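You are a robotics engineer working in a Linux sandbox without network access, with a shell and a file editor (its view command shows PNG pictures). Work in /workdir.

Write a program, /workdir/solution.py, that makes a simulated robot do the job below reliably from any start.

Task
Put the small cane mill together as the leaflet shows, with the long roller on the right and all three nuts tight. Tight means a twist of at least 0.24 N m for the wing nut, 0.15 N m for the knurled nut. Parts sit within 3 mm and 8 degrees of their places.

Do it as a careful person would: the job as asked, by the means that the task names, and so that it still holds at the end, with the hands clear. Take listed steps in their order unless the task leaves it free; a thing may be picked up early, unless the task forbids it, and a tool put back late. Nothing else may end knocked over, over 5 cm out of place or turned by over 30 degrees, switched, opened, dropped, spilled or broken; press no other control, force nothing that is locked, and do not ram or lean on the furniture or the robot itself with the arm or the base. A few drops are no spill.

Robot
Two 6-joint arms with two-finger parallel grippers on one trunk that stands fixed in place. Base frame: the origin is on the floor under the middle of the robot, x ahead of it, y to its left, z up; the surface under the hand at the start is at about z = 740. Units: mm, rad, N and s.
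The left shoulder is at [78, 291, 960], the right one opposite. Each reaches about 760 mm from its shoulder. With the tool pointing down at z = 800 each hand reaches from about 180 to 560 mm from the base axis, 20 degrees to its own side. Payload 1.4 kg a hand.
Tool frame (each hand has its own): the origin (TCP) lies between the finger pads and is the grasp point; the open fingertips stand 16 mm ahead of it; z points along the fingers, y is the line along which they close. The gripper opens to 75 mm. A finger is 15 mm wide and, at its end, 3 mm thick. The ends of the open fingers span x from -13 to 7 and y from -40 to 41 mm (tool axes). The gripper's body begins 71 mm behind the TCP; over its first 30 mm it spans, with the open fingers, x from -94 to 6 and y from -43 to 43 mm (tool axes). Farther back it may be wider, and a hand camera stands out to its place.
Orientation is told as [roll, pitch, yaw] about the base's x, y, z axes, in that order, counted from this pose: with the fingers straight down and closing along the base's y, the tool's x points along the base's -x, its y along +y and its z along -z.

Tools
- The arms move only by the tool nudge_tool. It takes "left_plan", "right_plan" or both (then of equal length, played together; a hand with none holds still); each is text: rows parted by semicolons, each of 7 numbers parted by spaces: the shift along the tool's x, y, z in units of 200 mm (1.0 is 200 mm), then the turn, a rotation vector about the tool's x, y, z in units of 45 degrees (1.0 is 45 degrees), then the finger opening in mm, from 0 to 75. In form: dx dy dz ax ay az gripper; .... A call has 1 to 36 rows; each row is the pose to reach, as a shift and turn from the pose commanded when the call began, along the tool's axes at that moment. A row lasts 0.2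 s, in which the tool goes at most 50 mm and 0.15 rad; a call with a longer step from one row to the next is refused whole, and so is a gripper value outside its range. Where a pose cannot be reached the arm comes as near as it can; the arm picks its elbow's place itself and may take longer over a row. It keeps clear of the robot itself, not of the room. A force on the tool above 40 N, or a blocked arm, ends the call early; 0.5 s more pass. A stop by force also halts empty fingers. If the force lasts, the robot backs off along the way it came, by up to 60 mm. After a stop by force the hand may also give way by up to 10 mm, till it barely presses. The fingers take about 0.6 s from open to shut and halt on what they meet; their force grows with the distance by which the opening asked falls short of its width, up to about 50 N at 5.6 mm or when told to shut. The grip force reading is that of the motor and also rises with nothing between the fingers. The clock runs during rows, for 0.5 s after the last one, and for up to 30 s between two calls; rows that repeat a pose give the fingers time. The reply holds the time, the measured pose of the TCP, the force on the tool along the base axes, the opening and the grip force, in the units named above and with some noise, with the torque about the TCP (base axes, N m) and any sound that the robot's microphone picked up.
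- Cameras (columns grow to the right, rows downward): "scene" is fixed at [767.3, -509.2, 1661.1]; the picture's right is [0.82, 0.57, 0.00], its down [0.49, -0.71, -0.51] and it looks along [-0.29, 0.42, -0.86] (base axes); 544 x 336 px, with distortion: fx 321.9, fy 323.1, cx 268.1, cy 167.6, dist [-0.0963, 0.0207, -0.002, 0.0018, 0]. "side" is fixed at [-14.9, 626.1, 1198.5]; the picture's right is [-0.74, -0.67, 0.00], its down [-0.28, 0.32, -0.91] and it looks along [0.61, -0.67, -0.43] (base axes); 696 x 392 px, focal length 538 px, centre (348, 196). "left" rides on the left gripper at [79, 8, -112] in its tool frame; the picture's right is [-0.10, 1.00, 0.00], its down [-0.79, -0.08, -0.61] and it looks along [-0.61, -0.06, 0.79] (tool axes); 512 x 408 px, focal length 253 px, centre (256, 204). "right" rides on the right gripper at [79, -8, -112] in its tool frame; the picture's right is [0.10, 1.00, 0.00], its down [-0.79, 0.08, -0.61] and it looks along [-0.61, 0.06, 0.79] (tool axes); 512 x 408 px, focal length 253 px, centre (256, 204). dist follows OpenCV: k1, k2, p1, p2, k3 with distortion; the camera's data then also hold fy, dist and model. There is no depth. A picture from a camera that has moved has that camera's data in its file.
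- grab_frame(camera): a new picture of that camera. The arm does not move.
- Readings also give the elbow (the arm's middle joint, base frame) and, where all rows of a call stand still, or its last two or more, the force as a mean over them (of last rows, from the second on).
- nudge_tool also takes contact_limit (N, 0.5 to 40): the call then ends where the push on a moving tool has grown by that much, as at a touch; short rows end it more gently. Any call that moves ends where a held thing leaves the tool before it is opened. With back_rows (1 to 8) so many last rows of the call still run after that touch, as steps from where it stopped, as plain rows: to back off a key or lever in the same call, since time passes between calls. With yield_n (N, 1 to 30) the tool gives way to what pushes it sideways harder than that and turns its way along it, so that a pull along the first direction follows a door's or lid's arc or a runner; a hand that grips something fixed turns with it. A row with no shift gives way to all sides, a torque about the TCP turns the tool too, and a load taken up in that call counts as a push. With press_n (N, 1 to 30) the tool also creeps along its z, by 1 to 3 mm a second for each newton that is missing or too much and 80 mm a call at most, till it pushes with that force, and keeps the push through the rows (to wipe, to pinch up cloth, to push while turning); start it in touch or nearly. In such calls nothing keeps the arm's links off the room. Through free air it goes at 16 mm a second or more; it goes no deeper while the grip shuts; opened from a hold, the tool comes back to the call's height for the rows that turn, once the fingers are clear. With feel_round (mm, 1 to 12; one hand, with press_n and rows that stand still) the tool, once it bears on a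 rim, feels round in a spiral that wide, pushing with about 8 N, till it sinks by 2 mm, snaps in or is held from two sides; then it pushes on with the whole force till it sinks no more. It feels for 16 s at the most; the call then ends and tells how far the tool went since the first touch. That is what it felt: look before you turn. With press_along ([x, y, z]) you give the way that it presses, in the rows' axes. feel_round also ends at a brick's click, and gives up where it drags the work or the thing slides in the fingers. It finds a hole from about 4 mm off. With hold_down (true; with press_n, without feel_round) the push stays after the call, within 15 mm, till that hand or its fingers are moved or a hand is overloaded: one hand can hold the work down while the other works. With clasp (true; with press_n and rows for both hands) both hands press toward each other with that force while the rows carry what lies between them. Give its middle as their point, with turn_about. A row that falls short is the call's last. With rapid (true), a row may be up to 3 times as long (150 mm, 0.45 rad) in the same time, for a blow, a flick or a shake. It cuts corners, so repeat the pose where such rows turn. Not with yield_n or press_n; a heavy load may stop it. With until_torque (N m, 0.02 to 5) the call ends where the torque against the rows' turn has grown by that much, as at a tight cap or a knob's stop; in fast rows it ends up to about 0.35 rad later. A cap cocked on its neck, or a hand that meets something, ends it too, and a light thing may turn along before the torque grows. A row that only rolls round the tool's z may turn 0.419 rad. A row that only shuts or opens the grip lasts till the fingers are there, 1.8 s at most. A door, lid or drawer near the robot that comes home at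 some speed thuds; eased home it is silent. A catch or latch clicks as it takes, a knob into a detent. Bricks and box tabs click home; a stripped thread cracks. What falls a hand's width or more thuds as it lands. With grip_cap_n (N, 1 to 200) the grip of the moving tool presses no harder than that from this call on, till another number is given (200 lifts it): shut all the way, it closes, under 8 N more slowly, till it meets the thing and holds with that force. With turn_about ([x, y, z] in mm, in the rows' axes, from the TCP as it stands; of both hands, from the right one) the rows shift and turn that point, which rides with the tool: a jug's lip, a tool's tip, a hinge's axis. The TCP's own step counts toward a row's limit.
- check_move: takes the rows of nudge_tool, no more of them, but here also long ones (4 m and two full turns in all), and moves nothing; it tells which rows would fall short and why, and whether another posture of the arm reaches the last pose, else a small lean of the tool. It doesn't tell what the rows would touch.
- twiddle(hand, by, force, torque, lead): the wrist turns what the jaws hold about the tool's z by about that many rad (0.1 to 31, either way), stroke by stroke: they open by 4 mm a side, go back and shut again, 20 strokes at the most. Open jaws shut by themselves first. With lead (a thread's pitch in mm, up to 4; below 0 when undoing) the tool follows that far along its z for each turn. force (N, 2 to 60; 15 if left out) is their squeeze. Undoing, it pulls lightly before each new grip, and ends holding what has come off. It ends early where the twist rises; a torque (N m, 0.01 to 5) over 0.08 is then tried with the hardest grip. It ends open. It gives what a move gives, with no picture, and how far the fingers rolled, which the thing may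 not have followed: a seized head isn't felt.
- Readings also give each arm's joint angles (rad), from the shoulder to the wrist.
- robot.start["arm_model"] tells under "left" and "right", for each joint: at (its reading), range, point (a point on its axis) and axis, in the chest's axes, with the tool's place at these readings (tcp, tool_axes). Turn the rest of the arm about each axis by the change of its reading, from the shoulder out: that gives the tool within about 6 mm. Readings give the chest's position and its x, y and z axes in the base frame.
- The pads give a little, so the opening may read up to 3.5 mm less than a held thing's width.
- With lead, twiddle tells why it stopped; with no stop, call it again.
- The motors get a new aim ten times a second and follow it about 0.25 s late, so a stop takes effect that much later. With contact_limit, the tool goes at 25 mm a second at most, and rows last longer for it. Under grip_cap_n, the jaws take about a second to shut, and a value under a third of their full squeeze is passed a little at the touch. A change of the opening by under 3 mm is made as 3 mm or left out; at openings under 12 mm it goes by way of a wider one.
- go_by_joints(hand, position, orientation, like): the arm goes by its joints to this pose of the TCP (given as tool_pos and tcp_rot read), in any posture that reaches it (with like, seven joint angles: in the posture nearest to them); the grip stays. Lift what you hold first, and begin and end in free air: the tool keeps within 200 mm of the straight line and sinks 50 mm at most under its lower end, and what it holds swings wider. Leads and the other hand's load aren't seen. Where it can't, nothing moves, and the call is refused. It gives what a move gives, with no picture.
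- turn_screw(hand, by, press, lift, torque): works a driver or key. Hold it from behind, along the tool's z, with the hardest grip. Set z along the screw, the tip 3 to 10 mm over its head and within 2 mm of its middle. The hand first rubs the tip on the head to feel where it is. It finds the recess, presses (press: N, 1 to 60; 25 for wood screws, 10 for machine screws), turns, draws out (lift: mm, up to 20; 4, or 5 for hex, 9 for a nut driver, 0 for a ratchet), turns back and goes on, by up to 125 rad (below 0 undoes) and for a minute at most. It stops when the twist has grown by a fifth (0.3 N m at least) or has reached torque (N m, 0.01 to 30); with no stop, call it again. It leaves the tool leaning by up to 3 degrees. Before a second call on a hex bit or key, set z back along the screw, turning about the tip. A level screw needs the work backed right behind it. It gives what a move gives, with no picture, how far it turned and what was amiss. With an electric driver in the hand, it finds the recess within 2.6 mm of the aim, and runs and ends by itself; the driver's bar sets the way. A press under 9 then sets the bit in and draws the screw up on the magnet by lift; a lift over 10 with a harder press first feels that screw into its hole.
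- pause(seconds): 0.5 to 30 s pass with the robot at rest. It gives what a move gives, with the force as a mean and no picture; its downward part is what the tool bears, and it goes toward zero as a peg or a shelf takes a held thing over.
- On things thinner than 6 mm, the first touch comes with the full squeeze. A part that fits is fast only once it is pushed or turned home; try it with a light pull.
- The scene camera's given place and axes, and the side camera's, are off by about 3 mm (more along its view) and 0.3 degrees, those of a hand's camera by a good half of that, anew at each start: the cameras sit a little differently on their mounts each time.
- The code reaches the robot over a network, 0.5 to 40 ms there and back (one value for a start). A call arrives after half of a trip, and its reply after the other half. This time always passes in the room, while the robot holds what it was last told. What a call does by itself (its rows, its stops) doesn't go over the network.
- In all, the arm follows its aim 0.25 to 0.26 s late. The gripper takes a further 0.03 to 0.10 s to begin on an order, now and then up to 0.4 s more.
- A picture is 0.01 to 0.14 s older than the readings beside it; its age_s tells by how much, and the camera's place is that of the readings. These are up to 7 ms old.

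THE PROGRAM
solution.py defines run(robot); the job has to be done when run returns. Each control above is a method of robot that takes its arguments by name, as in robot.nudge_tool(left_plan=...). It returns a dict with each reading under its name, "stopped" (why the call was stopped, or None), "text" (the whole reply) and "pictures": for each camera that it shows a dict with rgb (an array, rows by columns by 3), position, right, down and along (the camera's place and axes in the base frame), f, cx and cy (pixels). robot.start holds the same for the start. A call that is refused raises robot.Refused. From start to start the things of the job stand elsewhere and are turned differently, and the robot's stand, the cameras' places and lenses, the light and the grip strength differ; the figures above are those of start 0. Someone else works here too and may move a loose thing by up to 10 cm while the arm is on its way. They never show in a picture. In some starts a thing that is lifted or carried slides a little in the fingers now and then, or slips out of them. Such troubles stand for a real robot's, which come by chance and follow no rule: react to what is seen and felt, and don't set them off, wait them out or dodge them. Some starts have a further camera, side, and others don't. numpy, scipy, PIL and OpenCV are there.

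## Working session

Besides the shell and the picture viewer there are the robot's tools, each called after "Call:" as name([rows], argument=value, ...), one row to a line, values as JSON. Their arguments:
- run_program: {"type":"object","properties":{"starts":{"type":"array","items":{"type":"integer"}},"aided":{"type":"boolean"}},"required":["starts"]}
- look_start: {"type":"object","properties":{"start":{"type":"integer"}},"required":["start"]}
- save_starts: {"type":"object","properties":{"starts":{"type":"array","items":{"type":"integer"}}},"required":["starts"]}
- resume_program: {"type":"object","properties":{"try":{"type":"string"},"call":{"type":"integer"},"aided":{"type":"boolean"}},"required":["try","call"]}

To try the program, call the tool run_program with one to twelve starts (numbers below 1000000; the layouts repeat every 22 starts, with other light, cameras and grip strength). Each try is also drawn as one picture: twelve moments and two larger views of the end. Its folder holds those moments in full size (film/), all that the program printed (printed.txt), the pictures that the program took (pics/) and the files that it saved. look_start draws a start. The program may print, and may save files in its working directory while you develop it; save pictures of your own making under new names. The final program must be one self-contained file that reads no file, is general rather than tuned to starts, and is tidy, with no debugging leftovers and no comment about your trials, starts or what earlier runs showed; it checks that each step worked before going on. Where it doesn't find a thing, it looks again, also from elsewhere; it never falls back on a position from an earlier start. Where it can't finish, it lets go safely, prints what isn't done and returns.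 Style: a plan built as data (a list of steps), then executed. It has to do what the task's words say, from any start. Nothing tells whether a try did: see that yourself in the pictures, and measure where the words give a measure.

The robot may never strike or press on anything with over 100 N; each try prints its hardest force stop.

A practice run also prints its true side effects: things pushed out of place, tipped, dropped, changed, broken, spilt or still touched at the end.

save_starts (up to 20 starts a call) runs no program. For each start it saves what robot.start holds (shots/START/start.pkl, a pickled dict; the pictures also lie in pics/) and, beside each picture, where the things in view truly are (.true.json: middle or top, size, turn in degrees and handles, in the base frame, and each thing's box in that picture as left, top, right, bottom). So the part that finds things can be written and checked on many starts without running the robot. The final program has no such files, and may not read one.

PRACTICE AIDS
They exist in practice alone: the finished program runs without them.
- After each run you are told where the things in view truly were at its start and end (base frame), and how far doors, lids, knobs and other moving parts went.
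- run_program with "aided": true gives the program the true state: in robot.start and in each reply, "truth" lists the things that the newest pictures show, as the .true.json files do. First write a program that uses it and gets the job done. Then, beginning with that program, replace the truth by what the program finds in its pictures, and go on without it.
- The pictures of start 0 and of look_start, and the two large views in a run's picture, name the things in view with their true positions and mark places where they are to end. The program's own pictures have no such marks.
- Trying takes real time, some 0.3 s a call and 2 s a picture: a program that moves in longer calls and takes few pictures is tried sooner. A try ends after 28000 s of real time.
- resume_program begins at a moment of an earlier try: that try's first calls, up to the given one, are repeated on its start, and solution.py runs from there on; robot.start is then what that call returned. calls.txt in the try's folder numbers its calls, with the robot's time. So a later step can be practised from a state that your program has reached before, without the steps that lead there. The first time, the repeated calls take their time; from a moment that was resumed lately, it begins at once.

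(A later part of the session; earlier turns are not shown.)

```bash
cd /workdir && cat probe13.py && cat build.py && cat harness.py | head -80 && sed -n 1855,1915p mill.py
```

```text
import sys; sys.path.insert(0,'/workdir')
from probe12 import *
def run(robot):
    harness.R=robot=Spy(robot,0)
    w=World(robot,[s.details[0].kind for s in PLAN if s.action is fit_part])
    onward(w,0,robot,11)
    real=mill.take
    def take(w,t,c):
        if len(w.tried)>1: return real(w,t,c)
        d=np.array([0,0,13.5 if start_no()%2 else 15])
        real(w,t,c._replace(grip=c.grip._replace(point=tuple(c.grip.point+d),width=3),tool=shifted(c.tool,d)))
        print('pinched',c.arm.opening); t.local=t.local@pose(d); c.arm.width=14
    mill.take=take
    onward(w,12,robot,12,[12]); onward(w,14,robot,14,[14]); clear_hands(w)
import glob
open('/workdir/mill.py','w').write(''.join(open(f).read() for f in sorted(glob.glob('/workdir/src/*.py'))).rstrip()+'\n')
from dev import *
import io,json,re,traceback,functools
LOG=None; R=None
def log(*a):
    global LOG
    if LOG is None: LOG=open('log.txt','a',buffering=1)
    print('#%d %.0fs'%(R.n,R.clock),*a,file=LOG)
class Spy:
    def __init__(s,r,n=0): s.r,s.n,s.start,s.Refused,s.truth,s.last,s.clock=r,n,r.start,r.Refused,r.start.get('truth'),None,0; s.wait=0; s.cpu=time.process_time(); s.worst=0
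    def __getattr__(s,k):
        f=getattr(s.r,k)
        def g(**kw):
            s.n+=1; t=time.time(); c=time.process_time()-s.cpu
            if c>15: log('cpu gap %.0f'%c)
            try: r=f(**kw)
            except s.Refused as e: log('REFUSED',k,e); raise
            finally: s.wait+=time.time()-t; s.cpu=time.process_time()
            s.truth=r.get('truth') or s.truth
            if 'clock' in r: s.clock=r['clock']; s.last=r
            if r.get('stopped'): log('STOPPED',r['stopped'])
            for key in r:
                if key not in KEYS and key!='taken' and 'joints allow' not in key and 'mean force' not in key and 'stops so far' not in key and 'every row' not in key and 'stopped in row' not in key: log('key',key,str(r[key])[:200])
            return r
        return g
KEYS={'clock','stopped','text','pictures','truth','chest position','chest axes'}|{a+'_'+b for a in('left','right') for b in('tool_pos','tcp_rot','force','moment','opening','finger_force','joint angles','elbow')}
class P(pickle.Pickler):
    def persistent_id(s,o):
        if isinstance(o,Spy): return 'robot'
        if isinstance(o,Shape): return next(k for k,v in SHAPES.items() if v is o)
def save(state,robot,tag=''):
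    with open(f'state{robot.n}.pkl','wb') as f: P(f).dump(state)
    open('states.txt','a').write(f'{robot.n} {tag}\n')
def load(run,n,robot=None,start=None):
    class U(pickle.Unpickler):
        def persistent_load(s,k): return robot if k=='robot' else SHAPES[k]
    w,k=U(open(f'/workdir/runs/{int(run):03d}_start{start_no() if start is None else start}/state{n}.pkl','rb')).load()
    for t in w.things+w.lost+[w.mill,w.rest,w.block]+[p for a in w.arms for p in a.parts]:
        t.__dict__.setdefault('misses',0); t.__dict__.setdefault('seat',None)
    for s,t in w.__dict__.pop('fitted',{}).items(): t.seat=s
    seats=[s.details[0] for s in PLAN if s.action is fit_part]
    for t in w.things+w.lost:
        if t.seat: t.seat=next(s for s in seats if s.kind==t.seat.kind and s.place[:2]==t.seat.place[:2])
    return w,k+(int(run)<=66 and k>=10)
def dump(w,p,arm,focus,shares):
    with open('looks.pkl','ab') as f: pickle.dump(dict(png=cv2.imencode('.jpg',p.rgb[:,:,::-1],[1,95,cv2.IMWRITE_JPEG_SAMPLING_FACTOR,cv2.IMWRITE_JPEG_SAMPLING_FACTOR_444])[1],lens=dict(f=p.focal,cx=p.middle[0]+.5,cy=p.middle[1]+.5),n=w.robot.n,side=arm.side,cam=p.camera.pose,shares=shares,truth=w.robot.truth if w.robot.start.get('truth') else None,focus=[(t.kind,t.pose) for t in focus],things=[(t.kind,t.pose) for t in w.things if t.kind[0]!='x'],hands=[(t.kind,t.pose) for a in w.arms for t in a.parts if not(t.kind=='camera' and a is arm)]),f)
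def tru(w,t):
    c=[x for x in (w.robot.truth or []) if NAMES.get(x['name'])==t.kind.strip('_')]
    if not c: return ''
    x=min(c,key=lambda x:np.linalg.norm(true_pose(x)[1][:3,3]-t.position)); T=true_pose(x)[1]
    return '| err %s tilt %s yaw %s'%((t.position-T[:3,3]).round(1),x['tilt'],x['yaw'])
def rel(w,t):
    T=w.on_mill(t); return '%s lean %.1f yaw %.0f'%(T[:3,3].round(1),lean_of(T)/DEG,yaw_of(T)/DEG)
S=dict(pic=None,fits=[],inlook=False)
def wrap_(owner,name):
    def deco(g):
        f=getattr(owner,name); h=lambda *a,**k: g(f,*a,**k); h.__name__=name; setattr(owner,name,h); return h
    return deco
@wrap_(World,'shoot')
def _(f,w,arm,but=None):
    S['fits']=[]; p=S['pic']=f(w,arm,but)
    if not S['inlook']: dump(w,p,arm,[],[]); log('shoot',arm.side,' '.join('%s %.2f'%(k[:4],v) for k,v in S['fits']))
    return p
@wrap_(World,'learn')
def _(f,w,p,t,fit):
    if fit: S['fits'].append((t.kind,fit.share))
    return f(w,p,t,fit)
@wrap_(World,'share_shown')
def _(f,w,p,t,fit):
    S['fit']=fit; return f(w,p,t,fit)
@wrap_(World,'look')
def _(f,w,arm,t,settled=True):
    S['inlook']=True
    try: r=f(w,arm,t,settled)
    finally: S['inlook']=False
    fit=S['fit']; dump(w,S['pic'],arm,[t],[fit and fit.share]); S['pic']=None
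    log('look',arm.side[0],t.kind,'' if settled else 'uns','OK' if r else 'NO',fit and '%.2f/%d'%(fit.share,fit.count),'mill %.2f'%dict(S['fits']).get('mill',0),rel(w,t),tru(w,t))
    return r
@wrap_(World,'search')
def _(f,w,pics):
    before=list(w.lost); f(w,pics)
    grasp(world, thing, carry)
    world.look(arm, thing)
    arm.held, arm.width, arm.origin = thing, arm.opening, upright(thing.pose)
    thing.hand_to(arm, [0.1] * 3 + [0.004] * 3)
    arm.bear(WEIGHTS.get(thing.kind, 0.1))
    arm.lift(35)
    check_held(world, arm, False)


def shows_held(world, arm, settled):
    """Tells whether the held thing shows in the fingers; one that slides down may be caught again near its top."""
    thing = arm.held
    if arm.shut:
        raise Trouble(f'the {thing.kind} has slipped out of the fingers')
    if arm.opening < arm.width / 2:
        slide = 0.8 * (thing.shape.high - apply(inverse(thing.local), NIB))[2]
        thing.local, arm.width, settled = thing.local @ pose(-slide * UP), arm.opening, False
        world.belief.loosen(thing.slot, [2, 0.3, 2, 0.02, 0.1, 0.05])
    return world.look(arm, thing, settled) or world.look(arm, thing, False)


def check_held(world, arm, settled=True):
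    if not shows_held(world, arm, settled):
        raise Trouble(f'the {arm.held.kind} does not show in the fingers')


def let_go(world, arm, parent, T, sigmas):
    """Opens the fingers on a thing that now stands at this pose, and rises clear of it."""
    thing = arm.held
    point = apply(inverse(thing.local), NIB)
    arm.bear(0)
    arm.release(arm.width + GAPE)
    arm.held = None
    world.admit(thing, parent, T, sigmas)
    arm.lift(clearance(thing, point) + 4)


def set_down(world, arm, T):
    """Puts the held thing down at this pose in the room; an upright roller goes into a hole of its block."""
    thing, stays = arm.held, not fallen(arm.origin)
    if 'roller' in thing.kind and not fallen(T):
        T = inverse(world.block.pose) @ T
        seat = Seat(thing.kind, HOLES[int(T[0, 3] > 0)], world.block.shape.high[2], Insertion.land)
        world.belief.loosen(world.block.slot, standing(world.block.shape, T, 2, 0.03))
        Insertion(world, arm, seat, flat_pose(*seat.place, yaw_of(T)), world.block).run()
        T = world.block.pose @ flat_pose(*seat.place, yaw_of(T))
    else:
        travel(world, arm, shifted(T, 25 * UP) @ inverse(thing.local))
        stays = shows_held(world, arm, False) and stays
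        arm.ease(shifted(T, 5 * UP) @ inverse(thing.local))
        arm.dip(thing.position[2] - T[2, 3] + 4, thing.position)
        T = shifted(T, (thing.position - T[:3, 3]) * [1, 1, 0])
    let_go(world, arm, None, T, standing(thing.shape, T))
    if stays:
        confirm(world, arm, thing, False)
    else:
        world.lose(thing)


def fetch(world, kind, goals, rise):
    """Takes up a thing in a grip that suits a goal on the mill and the way down to it; returns the hand and that goal."""
```

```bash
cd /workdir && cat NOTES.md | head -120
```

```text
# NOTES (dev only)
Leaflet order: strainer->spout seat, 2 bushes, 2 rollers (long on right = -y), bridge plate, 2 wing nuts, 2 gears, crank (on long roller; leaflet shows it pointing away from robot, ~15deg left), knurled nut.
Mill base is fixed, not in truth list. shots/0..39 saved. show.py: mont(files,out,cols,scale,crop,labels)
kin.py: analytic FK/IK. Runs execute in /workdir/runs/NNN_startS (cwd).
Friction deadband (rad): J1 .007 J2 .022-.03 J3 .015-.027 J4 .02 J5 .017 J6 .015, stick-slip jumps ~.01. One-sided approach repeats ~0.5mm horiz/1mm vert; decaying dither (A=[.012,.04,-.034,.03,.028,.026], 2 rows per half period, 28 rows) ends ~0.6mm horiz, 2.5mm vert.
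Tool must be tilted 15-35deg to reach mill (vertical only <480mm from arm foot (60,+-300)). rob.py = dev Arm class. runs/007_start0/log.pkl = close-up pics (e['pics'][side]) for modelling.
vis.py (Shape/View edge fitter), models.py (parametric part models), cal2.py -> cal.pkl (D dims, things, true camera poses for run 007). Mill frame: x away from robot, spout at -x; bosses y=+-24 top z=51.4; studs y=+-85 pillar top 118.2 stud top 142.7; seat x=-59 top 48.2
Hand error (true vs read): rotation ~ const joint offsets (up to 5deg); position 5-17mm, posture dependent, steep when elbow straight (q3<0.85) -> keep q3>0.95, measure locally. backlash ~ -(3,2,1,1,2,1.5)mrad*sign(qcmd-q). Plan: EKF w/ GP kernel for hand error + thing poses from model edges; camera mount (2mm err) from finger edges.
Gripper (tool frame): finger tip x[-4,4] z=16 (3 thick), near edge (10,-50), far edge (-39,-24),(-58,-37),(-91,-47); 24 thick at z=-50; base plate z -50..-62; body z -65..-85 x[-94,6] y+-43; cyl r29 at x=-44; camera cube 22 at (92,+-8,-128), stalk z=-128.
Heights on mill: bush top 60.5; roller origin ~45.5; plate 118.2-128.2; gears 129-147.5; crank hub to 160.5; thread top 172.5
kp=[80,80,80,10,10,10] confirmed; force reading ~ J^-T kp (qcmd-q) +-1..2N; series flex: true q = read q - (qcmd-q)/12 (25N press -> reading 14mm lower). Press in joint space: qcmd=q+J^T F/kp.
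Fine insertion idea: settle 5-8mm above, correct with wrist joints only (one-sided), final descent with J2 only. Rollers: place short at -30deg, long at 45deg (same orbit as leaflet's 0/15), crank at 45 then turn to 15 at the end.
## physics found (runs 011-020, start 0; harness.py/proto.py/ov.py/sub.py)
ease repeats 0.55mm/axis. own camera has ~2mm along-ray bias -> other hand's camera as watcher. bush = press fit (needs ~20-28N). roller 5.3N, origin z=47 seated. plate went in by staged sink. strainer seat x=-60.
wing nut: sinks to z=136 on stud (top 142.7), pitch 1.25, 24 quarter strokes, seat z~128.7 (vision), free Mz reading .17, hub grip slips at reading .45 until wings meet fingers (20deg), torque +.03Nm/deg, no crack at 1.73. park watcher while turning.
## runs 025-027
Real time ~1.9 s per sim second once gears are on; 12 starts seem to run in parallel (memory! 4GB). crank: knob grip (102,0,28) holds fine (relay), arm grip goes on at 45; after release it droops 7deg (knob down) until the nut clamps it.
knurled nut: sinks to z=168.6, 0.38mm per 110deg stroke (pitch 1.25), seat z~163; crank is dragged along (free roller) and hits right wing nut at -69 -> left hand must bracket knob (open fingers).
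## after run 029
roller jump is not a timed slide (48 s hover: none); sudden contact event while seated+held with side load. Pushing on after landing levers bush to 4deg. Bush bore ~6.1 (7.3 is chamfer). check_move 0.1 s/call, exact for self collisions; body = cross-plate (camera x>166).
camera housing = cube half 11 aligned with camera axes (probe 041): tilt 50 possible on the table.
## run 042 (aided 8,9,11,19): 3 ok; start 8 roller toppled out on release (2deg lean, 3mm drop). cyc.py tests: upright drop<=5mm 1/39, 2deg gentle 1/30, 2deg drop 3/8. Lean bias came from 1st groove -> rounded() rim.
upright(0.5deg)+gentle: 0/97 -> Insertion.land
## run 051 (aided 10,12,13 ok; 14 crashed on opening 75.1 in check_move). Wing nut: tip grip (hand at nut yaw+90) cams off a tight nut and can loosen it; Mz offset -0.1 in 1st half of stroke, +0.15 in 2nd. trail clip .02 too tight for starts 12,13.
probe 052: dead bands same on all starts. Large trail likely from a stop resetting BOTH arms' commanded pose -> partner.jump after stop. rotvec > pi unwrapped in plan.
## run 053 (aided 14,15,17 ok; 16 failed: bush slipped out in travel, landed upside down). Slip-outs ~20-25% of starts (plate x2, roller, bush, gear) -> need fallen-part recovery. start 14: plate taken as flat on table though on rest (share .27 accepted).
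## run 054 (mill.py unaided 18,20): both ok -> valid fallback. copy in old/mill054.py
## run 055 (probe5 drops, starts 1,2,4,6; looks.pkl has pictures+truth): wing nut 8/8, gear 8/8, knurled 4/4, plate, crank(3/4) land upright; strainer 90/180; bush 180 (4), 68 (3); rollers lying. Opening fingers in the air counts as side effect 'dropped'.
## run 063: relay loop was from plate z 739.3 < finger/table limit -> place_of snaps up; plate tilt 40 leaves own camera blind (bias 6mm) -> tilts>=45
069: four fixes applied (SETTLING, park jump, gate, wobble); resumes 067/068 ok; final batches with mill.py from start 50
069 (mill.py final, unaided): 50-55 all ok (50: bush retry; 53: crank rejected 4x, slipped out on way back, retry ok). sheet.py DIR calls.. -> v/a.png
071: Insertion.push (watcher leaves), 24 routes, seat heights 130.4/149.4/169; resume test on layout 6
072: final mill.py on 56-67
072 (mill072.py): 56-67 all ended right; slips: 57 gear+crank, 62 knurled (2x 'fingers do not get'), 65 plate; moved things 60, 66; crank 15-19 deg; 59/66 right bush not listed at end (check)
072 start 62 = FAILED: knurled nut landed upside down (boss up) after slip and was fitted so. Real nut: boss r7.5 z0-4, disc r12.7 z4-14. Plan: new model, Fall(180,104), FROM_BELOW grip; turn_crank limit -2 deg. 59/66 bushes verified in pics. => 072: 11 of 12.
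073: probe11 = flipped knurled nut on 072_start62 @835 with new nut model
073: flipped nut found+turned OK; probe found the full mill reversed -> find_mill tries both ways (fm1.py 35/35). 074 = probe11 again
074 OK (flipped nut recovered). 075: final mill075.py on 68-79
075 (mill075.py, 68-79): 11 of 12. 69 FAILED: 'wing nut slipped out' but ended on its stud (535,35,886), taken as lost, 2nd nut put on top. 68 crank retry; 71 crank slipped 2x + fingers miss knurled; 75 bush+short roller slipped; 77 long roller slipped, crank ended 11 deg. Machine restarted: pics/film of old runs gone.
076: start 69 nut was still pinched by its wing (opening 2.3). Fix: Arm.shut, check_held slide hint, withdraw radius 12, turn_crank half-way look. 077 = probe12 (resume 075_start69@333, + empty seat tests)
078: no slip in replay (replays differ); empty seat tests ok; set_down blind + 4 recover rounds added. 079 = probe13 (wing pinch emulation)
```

```bash
cd /workdir && cat probe12.py && ls runs | tail -8 && for d in runs/079*; do echo $d; tail -40 $d/log.txt; done | cut -c1-200 | head -120; grep -n "wing nut" mill.py | head -40
```

```text
import sys; sys.path.insert(0,'/workdir')
from harness import *
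import harness
def empty_seat(w,seat):
    t=w.loose(seat.kind)[0]; T=t.pose; t.seat=seat
    w.admit(t,w.mill,goals_for(w,seat)[0],[0]*6); suppose_seated(w,t); log('EMPTY SEAT TEST',seat.kind)
    mill.revisit(w,t); print('empty',seat.kind,'lost' if t in w.lost else 'KEPT'); t.seat=None; w.stand(t,upright(T))
    for x in w.things: x.misses=0
    clear_hands(w)
def onward(w,k,robot,last=99,skip=()):
    tries=Counter()
    while k<min(last+1,len(PLAN)):
        log('=====',k,PLAN[k].name); tries[k]+=1
        if tries[k]>ATTEMPTS: print(k,'FAILED'); recover(w); break
        if PLAN[k].action is fit_part and tries[k]==1 and k not in skip: empty_seat(w,PLAN[k].details[0])
        k=mill.carry_out(w,k); save((w,k),robot,'')
def run(robot):
    if start_no()!=69:
        harness.R=robot=Spy(robot,0)
        return onward(World(robot,[s.details[0].kind for s in PLAN if s.action is fit_part]),0,robot,12)
    harness.R=robot=Spy(robot,333)
    s0=pickle.load(open(f'/workdir/shots/{start_no()%22}/start.pkl','rb')); now=robot.start
    robot.start=dict(now,pictures=s0['pictures'],**{k:s0[k] for k in s0 if k.startswith(('left_','right_'))})
    seats=[s.details[0] for s in PLAN if s.action is fit_part]
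    w=World(robot,[s.kind for s in seats]); robot.start=now
    for a in w.arms: a.read(now); a.grip=a.opening*(a.opening>30); print(a.opening); a.aim=a.seen_at=a.q
    for a in w.arms: a.jump(a.q)
    parts,w.lost=w.lost,[]; a=w.left
    for _ in range(2): p=w.shoot(a)
    G=flat_pose(535,-50,TABLE); w.mill.put(None,G,standing(w.mill.shape,G,2,.01)); w.things.append(w.mill)
    for _ in range(2): w.shoot(w.left); w.shoot(w.right)
    tr=truth_of(69)
    for k,T in tr:
        if k in('rest','block'): w.stand(getattr(w,k),T)
    for seat,t in list(zip(seats,parts))[:6]:
        t.seat=seat; w.admit(t,w.mill,flat_pose(*seat.place,seat.yaw or 0),[0.6,0.6,0.6,.004,.004,0.03])
    for t in parts[7:]:
        i=max((i for i,(k,T) in enumerate(tr) if k==t.kind),key=lambda i:-tr[i][1][1,3]); w.stand(t,tr.pop(i)[1])
    t=parts[6]; t.seat=LEFT_WING_NUT; T=flat_pose(*(apply(a.pose,NIB)-4*UP),heading_of(a.pose))
    w.admit(t,a,inverse(a.pose)@T,[.4]*3+[.01]*3); a.held,a.width,a.origin=t,15.5,flat_pose(422,-111,TABLE,-32*DEG); a.bear(.1)
    real=mill.travel
    def skip(*x): mill.travel=real
    mill.travel=skip; fetch=mill.fetch
    def once(*x): mill.fetch=fetch; return a,goals_for(w,LEFT_WING_NUT)[0]
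    mill.fetch=once
    onward(w,12,robot,skip=[12])
075_start79
076_start69
077_start69
078_start69
079_start10
079_start13
079_start20
079_start3
runs/079_start10
#536 869s found wing nut [ 418. -258.  745.] yaw 162 lean 0 dir 0 off 10 | err [-9.   3.4 -0. ] tilt 0 yaw -19.0
#536 869s still lost []
#538 879s travel r [ 411. -255.  820.] miss [-1.  0.  0.] cpu 1.1 sim 10
#539 879s look r wing nut uns OK 0.56/173 mill 0.52 [-108.7 -212.    -0.6] lean 0.2 yaw 161 | err [-9.   3.2  0. ] tilt 0 yaw -19.0
#539 879s TAKE wing nut right cost 0.6 at [ 418. -258.  740.] head -18 tilt 35 goal [ 526. -130.  877.] lean 0>0 tilt 35 width 15.5
#541 882s travel r [ 411. -255.  790.] miss [-4. -1. -3.] cpu 1.2 sim 3
#542 882s look r wing nut  OK 0.52/189 mill 0.50 [-108.7 -211.9   -0.6] lean 0.1 yaw 162 | err [-9.   3.3  0.1] tilt 0 yaw -19.0
#543 884s glide r  moved [  1.8  -0.1 -14.8] F [ 1.7  0.  -0.9] open 37.8
#544 887s ease r miss [-0.3  0.1  0.7] [-0.1  0.  -0.2] trail [-4.  2.  1. -9. -8. -0.] w 0.0 q3 2.43
#545 887s look r wing nut  OK 0.40/174 mill 0.52 [-108.7 -211.9   -0.6] lean 0.1 yaw 162 | err [-9.   3.3  0.1] tilt 0 yaw -19.0
#546 890s ease r miss [-0.1  0.7  0.6] [ 0.1 -0.   0.2] trail [-4.  3.  0. -9. -7.  0.] w 0.0 q3 2.43
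#547 890s look r wing nut  OK 0.43/185 mill 0.53 [-108.8 -211.9   -0.6] lean 0.2 yaw 162 | err [-9.   3.3  0.1] tilt 0 yaw -19.0
#548 891s set_grip r 0.0 moved [-0.  -0.2 -0. ] F [ 0.4 -0.2 -0.1] open 14.8
#549 891s look r wing nut  OK 0.44/153 mill 0.53 [-108.9 -211.8   -0.6] lean 0.2 yaw 162 | err [-9.   2.4  0.1] tilt 0 yaw -19.0
#550 894s glide r  moved [ 0.8  0.4 34.5] F [-1.1 -1.  -2.6] open 14.8
#550 894s lift r 35.0 moved [ 0.8  0.4 34.5] F [-1.1 -1.  -2.6] open 14.8
#551 894s look r wing nut uns OK 0.46/155 mill 0.51 [-108.  -211.2   34.2] lean 0.7 yaw 162 | err [-9.1  3.   0.9] tilt 1 yaw -19.0
#553 901s travel r [ 520. -135.  927.] miss [-0. -2. -2.] cpu 1.2 sim 6
#554 901s look r wing nut uns OK 0.47/155 mill 0.49 [  0.  -88.6 166.2] lean 0.2 yaw -141 | err [-8.8  4.3  0.8] tilt 1 yaw 39.0
#555 904s ease r miss [0.9 1.2 0.8] [ 0.  -0.1 -0.1] trail [ -5.   2.   4. -10.  -8.  -1.] w 0.1 q3 1.55
#558 910s look r wing nut  OK 0.48/155 mill 0.46 [  0.6 -84.  152.8] lean 0.1 yaw -140 | err [-9.3  4.9  1.4] tilt 0 yaw 40.0
#559 910s look l wing nut  OK 0.63/69 mill 0.63 [  0.7 -83.9 152.8] lean 0.1 yaw -140 | err [-9.2  5.   1.4] tilt 0 yaw 40.0
#560 913s ease r miss [ 0.9 -0.3 -0.1] [-0.   0.  -0.1] trail [ -5.   0.   5. -11.  -8.  -1.] w 0.1 q3 1.56
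#560 913s miss 0.89
#561 916s ease r miss [ 0.1  0.  -0.3] [ 0.2 -0.  -0.1] trail [-5.  1.  4. -9. -8. -2.] w 0.1 q3 1.57
#561 916s miss 0.16
#562 916s look r wing nut  OK 0.42/154 mill 0.44 [  0.8 -85.  146.8] lean 0.2 yaw -140 | err [-9.1  5.   0.4] tilt 0 yaw 40.0
#563 916s look l wing nut  OK 0.62/69 mill 0.61 [  0.8 -85.1 146.9] lean 0.3 yaw -140 | err [-9.1  4.8  0.5] tilt 0 yaw 40.0
#563 916s miss 0.32
#564 919s dip r 10.2 moved [-1.1 -0.1 -8.3] F [-6.3 -1.6  1.4] open 14.8
#565 920s drag r moved [ 0.8  0.8 -1.5] turn 0 F [3.9 0.4 7.8] M [-0.08  0.27  0.  ] open 14.8
#567 922s press r 5.0 moved [-0.2 -0.4 -0.5] F [ 0.5 -0.6  0.3] open 14.8
#568 922s look r wing nut uns OK 0.42/157 mill 0.46 [ -0.1 -85.2 136.2] lean 0.4 yaw -140 | err [-9.   4.8  0.8] tilt 0 yaw 40.0
#569 922s look l wing nut  OK 0.55/69 mill 0.75 [ -0.  -85.2 136.3] lean 0.3 yaw -140 | err [-8.9  4.7  0.9] tilt 0 yaw 39.0
#571 927s glide r  moved [-0.4  0.1 32.4] F [-0.5 -0.5 -2.5] open 32.8
#571 927s lift r 36.2 moved [-0.4  0.1 32.4] F [-0.5 -0.5 -2.5] open 32.8
#572 927s look r wing nut  OK 0.53/193 mill 0.50 [  0.1 -85.4 136.1] lean 0.6 yaw -140 | err [-8.8  4.6  0.7] tilt 0 yaw 39.0
#573 927s look l wing nut  OK 0.60/128 mill 0.76 [ -0.1 -85.5 136.4] lean 0.6 yaw -140 | err [-8.9  4.5  1. ] tilt 0 yaw 39.0
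#575 934s travel l [ 300.  380. 1020.] miss [ 1. -1. -1.] cpu 0.5 sim 6
#578 940s travel r [ 300. -380. 1020.] miss [ 2.  1. -0.] cpu 0.5 sim 5
runs/079_start13
#465 725s shoot right fing 0.97 fing 0.94 mill 0.59 cran 0.68 gear 0.42 gear 0.39 long 0.51 plat 0.73
#468 729s shoot right fing 0.75 fing 0.73 mill 0.45 cran 0.65 gear 0.54 gear 0.39 bloc 0.48 shor 0.48 long 0.43 plat 0.56 wing 0.41
#468 729s found wing nut [ 528. -274.  745.] yaw 178 lean 0 dir 0 off 7 | err [-2.8 -6.9 -0. ] tilt 0 yaw -1.0
#468 729s still lost []
#470 736s travel r [ 520. -274.  820.] miss [-4. -1. -3.] cpu 0.9 sim 7
#471 736s look r wing nut uns OK 0.61/164 mill 0.52 [  -4.3 -218.    -0.4] lean 0.5 yaw 179 | err [-3.2 -6.9  0.1] tilt 0 yaw -1.0
#471 736s TAKE wing nut right cost 0.6 at [ 528. -274.  740.] head -2 tilt 35 goal [ 535. -141.  876.] lean 0>0 tilt 35 width 15.5
#473 739s travel r [ 520. -274.  791.] miss [-7. -1. -4.] cpu 1.1 sim 3
#474 739s look r wing nut  OK 0.52/184 mill 0.57 [  -4.2 -218.    -0.4] lean 0.3 yaw 179 | err [-3.1 -6.8  0. ] tilt 0 yaw -1.0
#475 741s glide r  moved [  3.8  -0.4 -13. ] F [-0.5 -0.7  0.4] open 38.1
#476 744s ease r miss [0.6 0.1 0.6] [0.1 0.  0. ] trail [-3.  2.  0. -9. -4. -2.] w 0.0 q3 1.95
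#477 744s look r wing nut  OK 0.46/164 mill 0.57 [  -4.2 -218.    -0.5] lean 0.2 yaw 179 | err [-3.1 -6.8 -0. ] tilt 0 yaw -1.0
#478 745s set_grip r 0.0 moved [-0.2 -1.   0.3] F [0.9 0.9 0.5] open 14.7
#479 745s look r wing nut  OK 0.51/140 mill 0.56 [  -4.2 -218.    -0.5] lean 0.2 yaw 179 | err [-3.1 -6.8 -0. ] tilt 0 yaw -1.0
#480 748s glide r  moved [ 0.5  0.5 33. ] F [-1.3  0.9 -0.6] open 14.7
#480 748s lift r 35.0 moved [ 0.5  0.5 33. ] F [-1.3  0.9 -0.6] open 14.7
#481 748s look r wing nut uns OK 0.61/153 mill 0.54 [  -3.6 -217.7   32.9] lean 0.3 yaw 179 | err [-3.5 -6.5  0.3] tilt 0 yaw -1.0
#483 754s travel r [ 529. -146.  927.] miss [ 1. -2. -1.] cpu 1.0 sim 6
#484 754s look r wing nut uns OK 0.59/156 mill 0.60 [  1.8 -89.2 168.3] lean 0.3 yaw -141 | err [ 0.4 -6.2  0.7] tilt 0 yaw 39.0
#485 757s ease r miss [-0.1  0.1  0.2] [-0.1  0.1  0. ] trail [ -4.   1.   3. -12.  -5.  -2.] w 0.1 q3 1.51
#488 763s look r wing nut  OK 0.51/152 mill 0.54 [ -0.5 -83.9 152.8] lean 0.0 yaw -140 | err [ 0.2 -6.9  1.3] tilt 0 yaw 40.0
#489 763s look l wing nut  NO 0.21/66 mill 0.59 [ -0.5 -83.9 152.8] lean 0.1 yaw -140 | err [ 0.2 -6.9  1.3] tilt 0 yaw 40.0
#490 766s ease r miss [-1.2  0.3 -0. ] [0.1 0.1 0.1] trail [ -4.   2.   1. -12.  -4.  -2.] w 0.1 q3 1.53
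#490 766s miss 1.27
#491 770s ease r miss [0.7 0.5 0.7] [-0.2 -0.1 -0. ] trail [ -5.   2.   3. -13.  -6.  -2.] w 0.1 q3 1.52
#491 770s miss 0.81
#492 770s look r wing nut  OK 0.48/152 mill 0.53 [  0.8 -84.6 147.4] lean 0.3 yaw -140 | err [ 0.5 -6.6  0.9] tilt 1 yaw 40.0
#493 770s look l wing nut  OK 0.50/67 mill 0.55 [  0.7 -84.7 147.4] lean 0.3 yaw -140 | err [ 0.4 -6.7  0.8] tilt 1 yaw 40.0
#493 770s miss 0.24
#494 772s dip r 10.7 moved [-0.7 -1.1 -3.7] F [-9.5 -2.6  1.4] open 14.7
#495 774s drag r moved [ 0.  -0.2 -6.9] turn -0 F [-0.4 -0.2  5.2] M [-0.09  0.21  0.  ] open 14.7
#497 776s press r 5.0 moved [ 0.1 -0.4 -0.5] F [ 0.9  0.3 -0.7] open 14.7
#498 776s look r wing nut uns OK 0.43/154 mill 0.53 [  0.  -85.9 136.2] lean 0.5 yaw -140 | err [-0.3 -6.8  0.6] tilt 0 yaw 40.0
#499 776s look l wing nut  OK 0.49/67 mill 0.81 [ -0.  -85.9 136.5] lean 0.4 yaw -140 | err [-0.3 -6.9  0.9] tilt 0 yaw 40.0
#501 781s glide r  moved [ 0.6  0.4 33.6] F [-2.2 -0.3 -0.9] open 32.6
#501 781s lift r 36.4 moved [ 0.6  0.4 33.6] F [-2.2 -0.3 -0.9] open 32.6
#502 781s look r wing nut  OK 0.52/176 mill 0.61 [  0.3 -85.6 136.2] lean 1.5 yaw -140 | err [ 0.  -6.5  0.6] tilt 0 yaw 40.0
#503 781s look l wing nut  OK 0.50/121 mill 0.83 [  0.1 -85.8 136.5] lean 1.1 yaw -140 | err [-0.3 -6.7  0.9] tilt 0 yaw 40.0
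#505 787s travel l [ 300.  380. 1020.] miss [ 3.  0. -2.] cpu 0.4 sim 6
#508 793s travel r [ 300. -380. 1020.] miss [3. 1. 0.] cpu 0.5 sim 5
runs/079_start20
#514 847s found wing nut [ 359. -198.  745.] yaw 9 lean 0 dir 0 off 3 | err [-2.7  1.   0. ] tilt 0 yaw 9.0
#514 847s still lost []
#516 856s travel r [ 352. -199.  820.] miss [-2. -1. -0.] cpu 1.0 sim 9
#517 856s look r wing nut uns OK 0.69/180 mill 0.61 [-173.  -149.5   -0. ] lean 0.2 yaw 9 | err [-2.5  0.8  0.1] tilt 0 yaw 9.0
#517 856s TAKE wing nut right cost 0.6 at [ 360. -198.  740.] head 9 tilt 35 goal [ 532. -134.  876.] lean 0>0 tilt 35 width 15.5
#519 859s travel r [ 352. -199.  791.] miss [-6. -1. -2.] cpu 1.2 sim 3
#520 859s look r wing nut  OK 0.63/170 mill 0.63 [-173.1 -149.5    0.1] lean 0.3 yaw 9 | err [-2.6  0.9  0.2] tilt 0 yaw 9.0
#521 861s glide r  moved [  2.2  -0.1 -16.4] F [ 0.4 -0.7 -0.4] open 37.8
#522 864s ease r miss [-1.  -0.2 -0.2] [-0.2  0.  -0.2] trail [ -5.   3.  -0. -10. -10.  -4.] w 0.0 q3 2.63
#523 864s look r wing nut  OK 0.54/162 mill 0.52 [-173.2 -149.3    0.1] lean 0.2 yaw 9 | err [-2.7  1.   0.2] tilt 0 yaw 9.0
#524 865s set_grip r 0.0 moved [ 0.1 -0.  -0. ] F [-1.   0.7 -0.6] open 14.0
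#525 865s look r wing nut  OK 0.53/132 mill 0.49 [-173.6 -149.2    0.4] lean 0.2 yaw 9 | err [-3.1  0.   0.5] tilt 0 yaw 8.0
#526 868s glide r  moved [ 3.6  1.2 37.1] F [ 0.5  1.4 -1.7] open 14.0
#526 868s lift r 35.0 moved [ 3.6  1.2 37.1] F [ 0.5  1.4 -1.7] open 14.0
#527 868s look r wing nut uns OK 0.56/149 mill 0.59 [-171.3 -146.6   37.8] lean 0.4 yaw 8 | err [-3.9  1.7  0.9] tilt 1 yaw 8.0
#529 874s travel r [ 526. -139.  926.] miss [ 3. -1.  1.] cpu 1.1 sim 6
#530 874s look r wing nut uns OK 0.57/147 mill 0.67 [  2.2 -85.2 169.7] lean 0.3 yaw 40 | err [-3.6  0.2  1. ] tilt 1 yaw 39.0
#531 877s ease r miss [2.6 0.5 0.9] [ 0.1 -0.2  0.1] trail [ -4.  -1.   7. -12.  -9.  -3.] w 0.1 q3 1.49
#534 883s look r wing nut  OK 0.63/148 mill 0.62 [  2.7 -85.8 153.1] lean 0.1 yaw 40 | err [-4.  -0.4  1.4] tilt 1 yaw 39.0
#535 883s look l wing nut  OK 0.65/59 mill 0.57 [  4.1 -84.4 152.2] lean 0.1 yaw 40 | err [-2.7  1.   0.6] tilt 1 yaw 39.0
#536 887s ease r miss [-0.  -0.9  0.1] [-0.   0.1 -0.1] trail [ -4.  -2.   8. -13.  -9.  -3.] w 0.1 q3 1.52
#536 887s miss 0.99
#537 890s ease r miss [-1.5  0.3 -0.4] [-0.   0.1  0.2] trail [ -4.  -1.   6. -14.  -8.  -2.] w 0.1 q3 1.53
#537 890s miss 1.53
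#538 892s ease r miss [-0.4 -0.5 -0.2] [ 0.1 -0.2  0.2] trail [ -3.   0.   4. -12.  -7.  -1.] w 0.1 q3 1.53
#538 892s miss 0.57
#539 892s look r wing nut  OK 0.57/144 mill 0.61 [  0.3 -85.2 146.9] lean 0.2 yaw 40 | err [-2.5  1.2  0.2] tilt 1 yaw 40.0
#540 892s look l wing nut  OK 0.55/56 mill 0.61 [  0.2 -85.3 147. ] lean 0.2 yaw 40 | err [-2.6  1.1  0.3] tilt 1 yaw 40.0
#540 892s miss 0.57
#541 895s dip r 10.3 moved [  0.2   0.4 -10.3] F [-8.7 -2.3  0.2] open 14.0
#542 896s drag r moved [ 0.3 -0.5  0.3] turn -0 F [3.4 0.6 7.2] M [-0.08  0.25 -0.06] open 14.0
#544 898s press r 5.0 moved [-0.8  1.3 -0.7] F [-3.  -1.4  0.7] open 14.0
#545 898s look r wing nut uns OK 0.58/147 mill 0.63 [  0.1 -85.4 136. ] lean 0.6 yaw 40 | err [-2.7  1.   0.3] tilt 0 yaw 39.0
#546 898s look l wing nut  OK 0.53/60 mill 0.78 [  0.1 -85.4 136.1] lean 0.6 yaw 40 | err [-2.8  1.   0.4] tilt 0 yaw 39.0
#548 904s glide r  moved [ 2.6 -0.7 33.4] F [ 4.3  1.  -0.5] open 32.4
#548 904s lift r 36.6 moved [ 2.6 -0.7 33.4] F [ 4.3  1.  -0.5] open 32.4
#549 904s look r wing nut  OK 0.54/194 mill 0.68 [  0.2 -85.5 135.9] lean 0.1 yaw 40 | err [-2.6  0.9  0.2] tilt 0 yaw 39.0
478:    'wing nut': wing_nut_shape(),
1072:    'wing nut': Stance([0], 2 * QUARTER, 0.35, [Fall(109, 35, ALONG)]),
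1075:              ['strainer', 'wing nut']]
1594:    'wing nut': [Grip((0, 0, 4), SQUARE[::2], 15.5)],
1614:    'wing nut': [Grip((0, 0, 16), (QUARTER, -QUARTER), 36, 3.5, FROM_ABOVE, 2)],
1737:NUT_GAPE = {'wing nut': 54, 'knurled nut': 44}
2223:SETTLING = {'wing nut': 1.5, 'knurled nut': 3}
2252:        """Where asked to, the fingers meet a wing nut squarely: at its hub or, less firmly, at the tips of its wings."""
2254:        if square and self.nut.kind == 'wing nut':
2435:LEFT_WING_NUT = Seat('wing nut', (0, 85.1, 136), 142.7, Insertion.lower, 5 * DEG, tight=128.7)
2436:RIGHT_WING_NUT = Seat('wing nut', (0, -85.1, 136), 142.7, Insertion.lower, 40 * DEG, tight=128.7)
2457:    Step('put the left wing nut on', fit_part, [LEFT_WING_NUT]),
2458:    Step('tighten the left wing nut', tighten, [LEFT_WING_NUT, 0.7]),
2459:    Step('put the right wing nut on', fit_part, [RIGHT_WING_NUT]),
2460:    Step('tighten the right wing nut', tighten, [RIGHT_WING_NUT, 0.7]),
```

```bash
cd /workdir && grep -n "def wing_nut_shape" -A16 mill.py; sed -n 1570,1855p mill.py
```

```text
422:def wing_nut_shape():
423-    s = Shape().paint('steel').lathe([(0, 9.0), (10.6, 7.6)]).hole(4, 10.6)
424-    for yaw in (0, np.pi):
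425-        s.prism([(7, 0.9), (14.1, 8), (18.15, 13.8), (18, 20.5), (11.9, 20.6), (7, 10.6)], -1.8, 1.8,
426-                pose(R=rot_z(yaw) @ rot([QUARTER, 0, 0])))
427-    return s
428-
429-
430-def rest_shape():
431-    s = Shape(2).paint('wood')
432-    for k in both(1):
433-        s.box((54.4 * k, 65.9 * k), both(29.6), 0, 12)
434-    return s
435-
436-
437-# Sections through a finger of the shut gripper, from the tip back: z, near x, far x, inner y, outer y.
438-FINGER = [(15.8, 5.7, -2.8, 0.05, 2.45), (3.8, 5.9, -14.7, 0.05, 4.6), (-12.7, 6.1, -29.3, 0.85, 7.5),
    options = []
    for turn, tilt, ahead in itertools.product(range(-75, 76, 15), range(0, 61, 12), (80, 110, 140, 180)):
        R = tool_axes(bearing(arm, point) + turn * DEG, tilt * DEG)
        T = pose(point - ahead * R[:, 2], R)
        alike = unit(point - apply(T, arm.camera.local[:3, 3])) @ across
        options.append((strain(arm, T) / 2 + ahead / 50 + 5 * alike ** 2 + abs(tilt - 30) / 30, T))
    closer = np.array([-8, 8 * other.linkage.sign, 0])
    afterwards = [other.posture(shifted(other.pose, closer + rise * UP)) for rise in (0, 30, -depth)]
    return go_to_any(world, arm, ranked(options, view), 75, afterwards)


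# ------------------------------------------------------------------------------------- grips

# Where the fingertips go on a thing, the tool's headings that come to the same there, the width that
# the fingers meet and how far that may vary, the tilts in degrees that keep the hand off the rest of
# it, how far the fingertips reach past the point, and the tool's roll.  All is in the thing's own axes.
Grip = namedtuple('Grip', 'point headings width leeway tilts depth roll', defaults=[3.5, range(0, 71, 5), 0, 0])
ROUND, SQUARE = tuple(np.arange(24) * 15 * DEG), tuple(np.arange(4) * QUARTER)
GRIPS = {
    'strainer': [Grip((0, 0, 17), ROUND, 28.6)],
    'bush': [Grip((0, 0, 16.3), ROUND, 25.2)],
    'short roller': [Grip((0, 0, 88), SQUARE, 8.2)],
    'long roller': [Grip((0, 0, 92), SQUARE, 8.2)],
    'plate': [Grip((0, 0, 3), SQUARE[::2], 32, tilts=range(45, 71, 5))],
    'wing nut': [Grip((0, 0, 4), SQUARE[::2], 15.5)],
    'gear': [Grip((0, 0, 14), SQUARE, 17)],
    'crank': [Grip((42, 0, 4), (0,), 11, tilts=range(20, 71, 5)), Grip((42, 0, 4), (np.pi,), 11)],
    'knurled nut': [Grip((0, 0, 4), ROUND, 25)],
}
KNOB_GRIPS = [Grip((102.1, 0, 31), (heading,), 22.4, depth=6) for heading in ROUND]
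# These will do for moving a thing on the table, but are not exact enough for fitting it.
ROUGH_GRIPS = {
    'plate': [Grip((0, 0, 3), SQUARE[::2], 32)],
    'gear': [Grip((0, 0, 14), ROUND, 21, 7)],
    'crank': KNOB_GRIPS,
}
FROM_ABOVE, FROM_BELOW = range(-125, 126, 5), range(140, 236, 5)
BARREL = [Grip((0, 0, 45), ROUND, 43.6, 3.5, range(-180, 180, 5), 8),
          Grip((0, 0, 41.6), tuple(np.arange(72) * 5 * DEG), 55.3, 3.5, both(90), -9, QUARTER)]
FALLEN_GRIPS = {
    'strainer': [Grip((0, 0, 20), ROUND, 28.6, 3.5, FROM_ABOVE, 5), Grip((0, 0, 10), ROUND, 28.6, 3.5, FROM_BELOW, 5)],
    'bush': [Grip((0, 0, 15.5), ROUND, 25.2, 3.5, FROM_ABOVE, 4), Grip((0, 0, 4), ROUND, 16.5, 3.5, FROM_BELOW, 3.5)],
    'short roller': BARREL,
    'long roller': BARREL,
    'wing nut': [Grip((0, 0, 16), (QUARTER, -QUARTER), 36, 3.5, FROM_ABOVE, 2)],
    'crank': [Grip((102.1, 0, 34), (heading,), 22.4, 3.5, FROM_ABOVE, 4) for heading in ROUND],
    'knurled nut': [Grip((0, 0, 9), ROUND, 25, 3.5, FROM_ABOVE, 3), Grip((0, 0, 9), ROUND, 25, 3.5, FROM_BELOW, 2)],
}
WEIGHTS = {'short roller': 5.5, 'long roller': 5.6, 'plate': 4.0, 'crank': 1.3, 'gear': 0.8, 'bush': 0.4}
GAPE = 18
Hold = namedtuple('Hold', 'arm grip tilt')
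Carry = namedtuple('Carry', 'cost arm grip tilt tool goal', defaults=[None] * 5)


def table_grips(thing):
    return FALLEN_GRIPS[thing.kind] if fallen(thing.pose) else GRIPS[thing.kind] + ROUGH_GRIPS.get(thing.kind, [])


@functools.cache
def tool_poses(grip):
    """All the tilts of a grip, and the tool's poses for them."""
    ways = list(itertools.product(grip.headings, grip.tilts))
    poses = [grip_pose(grip.point, heading, tilt * DEG) @ flat_pose(z=grip.depth, yaw=grip.roll) for heading, tilt in ways]
    return np.array([tilt for _, tilt in ways]), np.array(poses)


class Place:
    """The ways to hold a thing that stands at one of these poses, and what each costs."""

    def __init__(self, world, thing, poses, grips, care=1, rise=40):
        self.rooms = {(arm, width): Room(world, arm, width + GAPE, thing, alone=True)
                      for arm in world.arms for width in {grip.width for grip in grips}}
        self.options, self.chosen, self.poses, self.grips = {}, {}, poses, grips
        for arm, grip, S in itertools.product(world.arms, grips, poses):
            tilts, tools = tool_poses(grip)
            tools, across = S @ tools, rot_z(bearing(arm, apply(S, grip.point)))[:, 1]
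            usable = (abs(tilt_of(tools) - 16 * DEG) < 55 * DEG) & (abs(tools[:, 2, 1]) < 0.55)
            usable &= tools[:, :3, 1] @ across > -0.2
            for tilt, T in zip(tilts[usable], tools[usable]):
                failures = sum(tried.arm is arm and abs(tried.tilt - tilt) < 8 for tried in world.tried)
                cost = care * max(strain(arm, T), strain(arm, shifted(T, rise * UP))) + 0.5 * failures ** 2
                if cost < np.inf:
                    cost += ((tilt_of(T) - 0.4) / 0.4) ** 2 / 2 + (T[2, 1] / 0.2) ** 2
                    self.options.setdefault(Hold(arm, grip, tilt), []).append((cost, T))

    def least(self, hold):
        return min(cost for cost, _ in self.options[hold])

    def best(self, hold):
        """The cost, with the room round the hand counted in, and the tool's pose."""
        if hold not in self.chosen:
            self.chosen[hold] = cheapest(self.options[hold], self.rooms[hold.arm, hold.grip.width].crowding)
        return self.chosen[hold]


def place_of(world, thing, grips):
    """A thing may seem to be sunk into the table, which must not keep the fingers from it."""
    T = upright(thing.pose)
    sunk = max(0, TABLE - apply(T, thing.shape.skin)[:, 2].min())
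    return Place(world, thing, [shifted(T, sunk * UP)], grips)


def plan_carry(start, end):
    """The best way to carry a thing from one place to another; the tool's pose is in the thing's axes."""
    def extra(hold):
        return sum(place.best(hold)[0] - place.least(hold) for place in (start, end))

    cost, hold = cheapest([(start.least(hold) + end.least(hold), hold) for hold in start.options if hold in end.options], extra)
    if hold is None:
        return Carry(np.inf)
    tool = inverse(start.poses[0]) @ start.best(hold)[1]
    return Carry(cost, *hold, tool, end.best(hold)[1] @ inverse(tool))


def plan_hold(place):
    """The best way to hold a thing where it is."""
    carry = plan_carry(place, place)
    if not carry.arm:
        raise Trouble('no hand can get at it')
    return carry


def free_spots(world, thing, lie):
    """Poses with room round them in which a thing that lies so can be put down, the handiest first."""
    if 'roller' in thing.kind and not fallen(lie):
        holes = [world.block.pose @ pose(hole) for hole in HOLES]
        taken = [other.position for other in world.things if other is not thing]
        return (T for T in holes if cdist([T[:3, 3]], taken).min() > 20)
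    room, handy = Room(world, world.left, ignore=thing, alone=True), 330 if fallen(thing.pose) else 390
    spots = [flat_pose(x, y, TABLE, yaw) @ lie
             for x in range(340, 560, 50) for y in range(-420, 421, 60) for yaw in yaws(thing.kind, 30 * DEG, lie)]

    def remoteness(T):
        middle = apply(T, thing.shape.centre)
        reach = min(np.linalg.norm((middle - arm.linkage.foot)[:2]) for arm in world.arms)
        return abs(reach - handy) + 0.3 * np.linalg.norm(middle - thing.position)

    spots = sorted((T for T in spots if np.linalg.norm(T[:3, 3] - thing.position) > 25), key=remoteness)
    return (T for T in spots if room.gap(thing.shape, T) > 30)


def plan_relay(world, thing, end, bound):
    """The first leg of a carry by way of the table, if both legs together cost less than the bound."""
    start, best = place_of(world, thing, table_grips(thing)), None
    for count, T in enumerate(free_spots(world, thing, lie_of(thing))):
        if best and bound < 4 + count / 6:
            break
        onward = plan_carry(Place(world, thing, [T], end.grips), end).cost
        leg = onward < bound and plan_carry(start, Place(world, thing, [T], start.grips))
        if leg and leg.cost + onward < bound:
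            best, bound = leg, leg.cost + onward
    return best


def plan_next(world, thing, end, may_relay):
    """The next carry on a thing's way to this place, and whether it gets there; what has fallen is first turned back."""
    if fallen(thing.pose):
        spots = itertools.islice(free_spots(world, thing, lie_of(thing, True)), 150)
        end = Place(world, thing, list(spots), table_grips(thing))
    carry = plan_carry(place_of(world, thing, end.grips), end)
    leg = may_relay and carry.cost > 8 and plan_relay(world, thing, end, carry.cost - 4)
    if not leg and not carry.arm:
        raise Trouble(f'no hand can carry the {thing.kind} on')
    return leg or carry, not leg and not fallen(thing.pose)


Sweep = namedtuple('Sweep', 'arm first last tilt')
NUT_GAPE = {'wing nut': 54, 'knurled nut': 44}


def nut_hold(world, seat, heading, tilt):
    """The fingertips go low on the nut, but stay clear of what lies under it."""
    height = (seat.tight + np.clip(world.on_mill(world.fitted[seat])[2, 3], seat.tight, seat.place[2])) / 2 + 6
    return grip_pose(apply(world.mill.pose, (*seat.place[:2], height)), heading, tilt)


def plan_sweep(world, seat, arms):
    """The arm, tilt and run of headings with which a nut is best turned."""
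    options, nut = [], world.fitted[seat]
    for arm, tilt in itertools.product(arms, np.array([26, 32, 38, 46, 54]) * DEG):
        room = Room(world, arm, NUT_GAPE[nut.kind], nut, alone=not world.steadying)
        headings = bearing(arm, nut.position) + np.arange(60, -61, -5) * DEG
        tools = [nut_hold(world, seat, heading, tilt) for heading in headings]
        free = [strain(arm, T) < 2.2 and (room.gaps(T)[0] > [0, 0, 12, 12]).all() for T in tools]
        for usable, run in itertools.groupby(zip(free, headings), lambda pair: pair[0]):
            run = [heading for _, heading in run]
            if usable and len(run) > 6:
                options.append((run[0] - run[-1] - 1.5 * abs(tilt - 32 * DEG), Sweep(arm, run[0], run[-1], tilt)))
    if not options:
        raise Trouble(f'no hand can turn the {nut.kind}')
    return max(options, key=lambda option: option[0])[1]


# ---------------------------------------------------------------------------------- handling

VIEWS = [
    [(470, -90), (430, -330), (620, -300), (470, 90), (430, 300), (620, 220)],
    [(330, -150), (600, -60), (600, -460), (380, -460), (330, 130), (640, 60), (570, 380), (350, 400)],
]


def survey(world, views):
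    """Looks at the table from these views, each a point and maybe a side and height; returns the things that turned up."""
    pictures, lost = [], world.lost
    for x, y, *details in views:
        arm = world.arms[int(y < 0)]
        park(world, arm.partner)
        if overlook(world, arm, np.array([x, y, TABLE]), *details):
            picture = world.shoot(arm)
            if world.things or world.find_mill(picture):
                pictures.append((picture, world.mill.pose))
    if pictures:
        world.search([picture.carry(world.mill.pose @ inverse(then)) for picture, then in pictures])
    return [thing for thing in lost if thing not in world.lost]


def find(world, kind):
    """Looks for the lost things of a kind where they were last and then all over, and for how they lie from close by."""
    places = [apply(thing.pose, thing.shape.heart)[:2] for thing in world.lost if thing.kind == kind and thing.position.any()]
    near = [[place + step for step in steps] for steps in ([(0, 0)], [(-70, 0), (50, -80), (50, 80)]) for place in places]
    for views in near + VIEWS:
        for thing in survey(world, views) if any(thing.kind == kind for thing in world.lost) else ():
            world.lose(thing)
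            survey(world, [(*apply(thing.pose, thing.shape.heart)[:2], side, 140) for side in (-60, 0, 60)])
    if not world.loose(kind):
        raise Trouble(f'the {kind} is nowhere to be seen')


def tool_on(thing, carry, rise=0):
    """The tool's pose for a grip on a standing thing, or so much above that."""
    level = upright(thing.pose)
    return shifted(level @ carry.tool, apply(thing.pose, carry.grip.point) - apply(level, carry.grip.point) + rise * UP)


def clearance(thing, point):
    """How far the fingertips must rise from this point of a thing to be well above it."""
    skin = (thing.shape.skin - point) @ thing.pose[:3, :3].T
    return skin[np.linalg.norm(skin[:, :2], axis=1) < 30, 2].max() + 16


def confirm(world, arm, thing, settled=True):
    least = 0 if thing.parent else 0.8 * STANCES[thing.kind].share
    if world.look(arm, thing, settled) <= least and world.look(arm, thing, False) <= least:
        if thing.parent is None:
            world.lose(thing)
        raise Trouble(f'the {thing.kind} is not where it was')


def inspect(world, thing, carry):
    """Takes a close look at a thing from well above."""
    park(world, carry.arm.partner)
    travel(world, carry.arm, tool_on(thing, carry, clearance(thing, carry.grip.point) + 30), 75)
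    confirm(world, carry.arm, thing, False)


def reach(world, thing, carry, opening):
    """Brings the open fingers exactly to the grip's point."""
    arm = carry.arm
    park(world, arm.partner)
    travel(world, arm, tool_on(thing, carry, clearance(thing, carry.grip.point) + carry.grip.depth), opening)
    confirm(world, arm, thing)
    arm.glide(tool_on(thing, carry, 16))
    for tolerance in (1.3, 1.6, 2, 2.5, 3, 3.5):
        arm.ease(tool_on(thing, carry))
        confirm(world, arm, thing)
        if np.linalg.norm(apply(arm.pose - tool_on(thing, carry), NIB)) < tolerance:
            return
    raise Trouble(f'the fingers do not get to the {thing.kind}')


def grasp(world, thing, carry):
    arm, grip = carry.arm, carry.grip
    reach(world, thing, carry, grip.width + GAPE + 4)
    arm.set_grip(0)
    width = arm.opening
    if abs(width - grip.width) > grip.leeway:
        if thing.parent is None:
            arm.release(max(width, grip.width) + GAPE)
            arm.lift(clearance(thing, grip.point) + 8)
            world.lose(thing)
        raise Trouble(f'the fingers shut to {width:.0f} mm on the {thing.kind}')


def take(world, thing, carry):
    arm = carry.arm
    grasp(world, thing, carry)
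```

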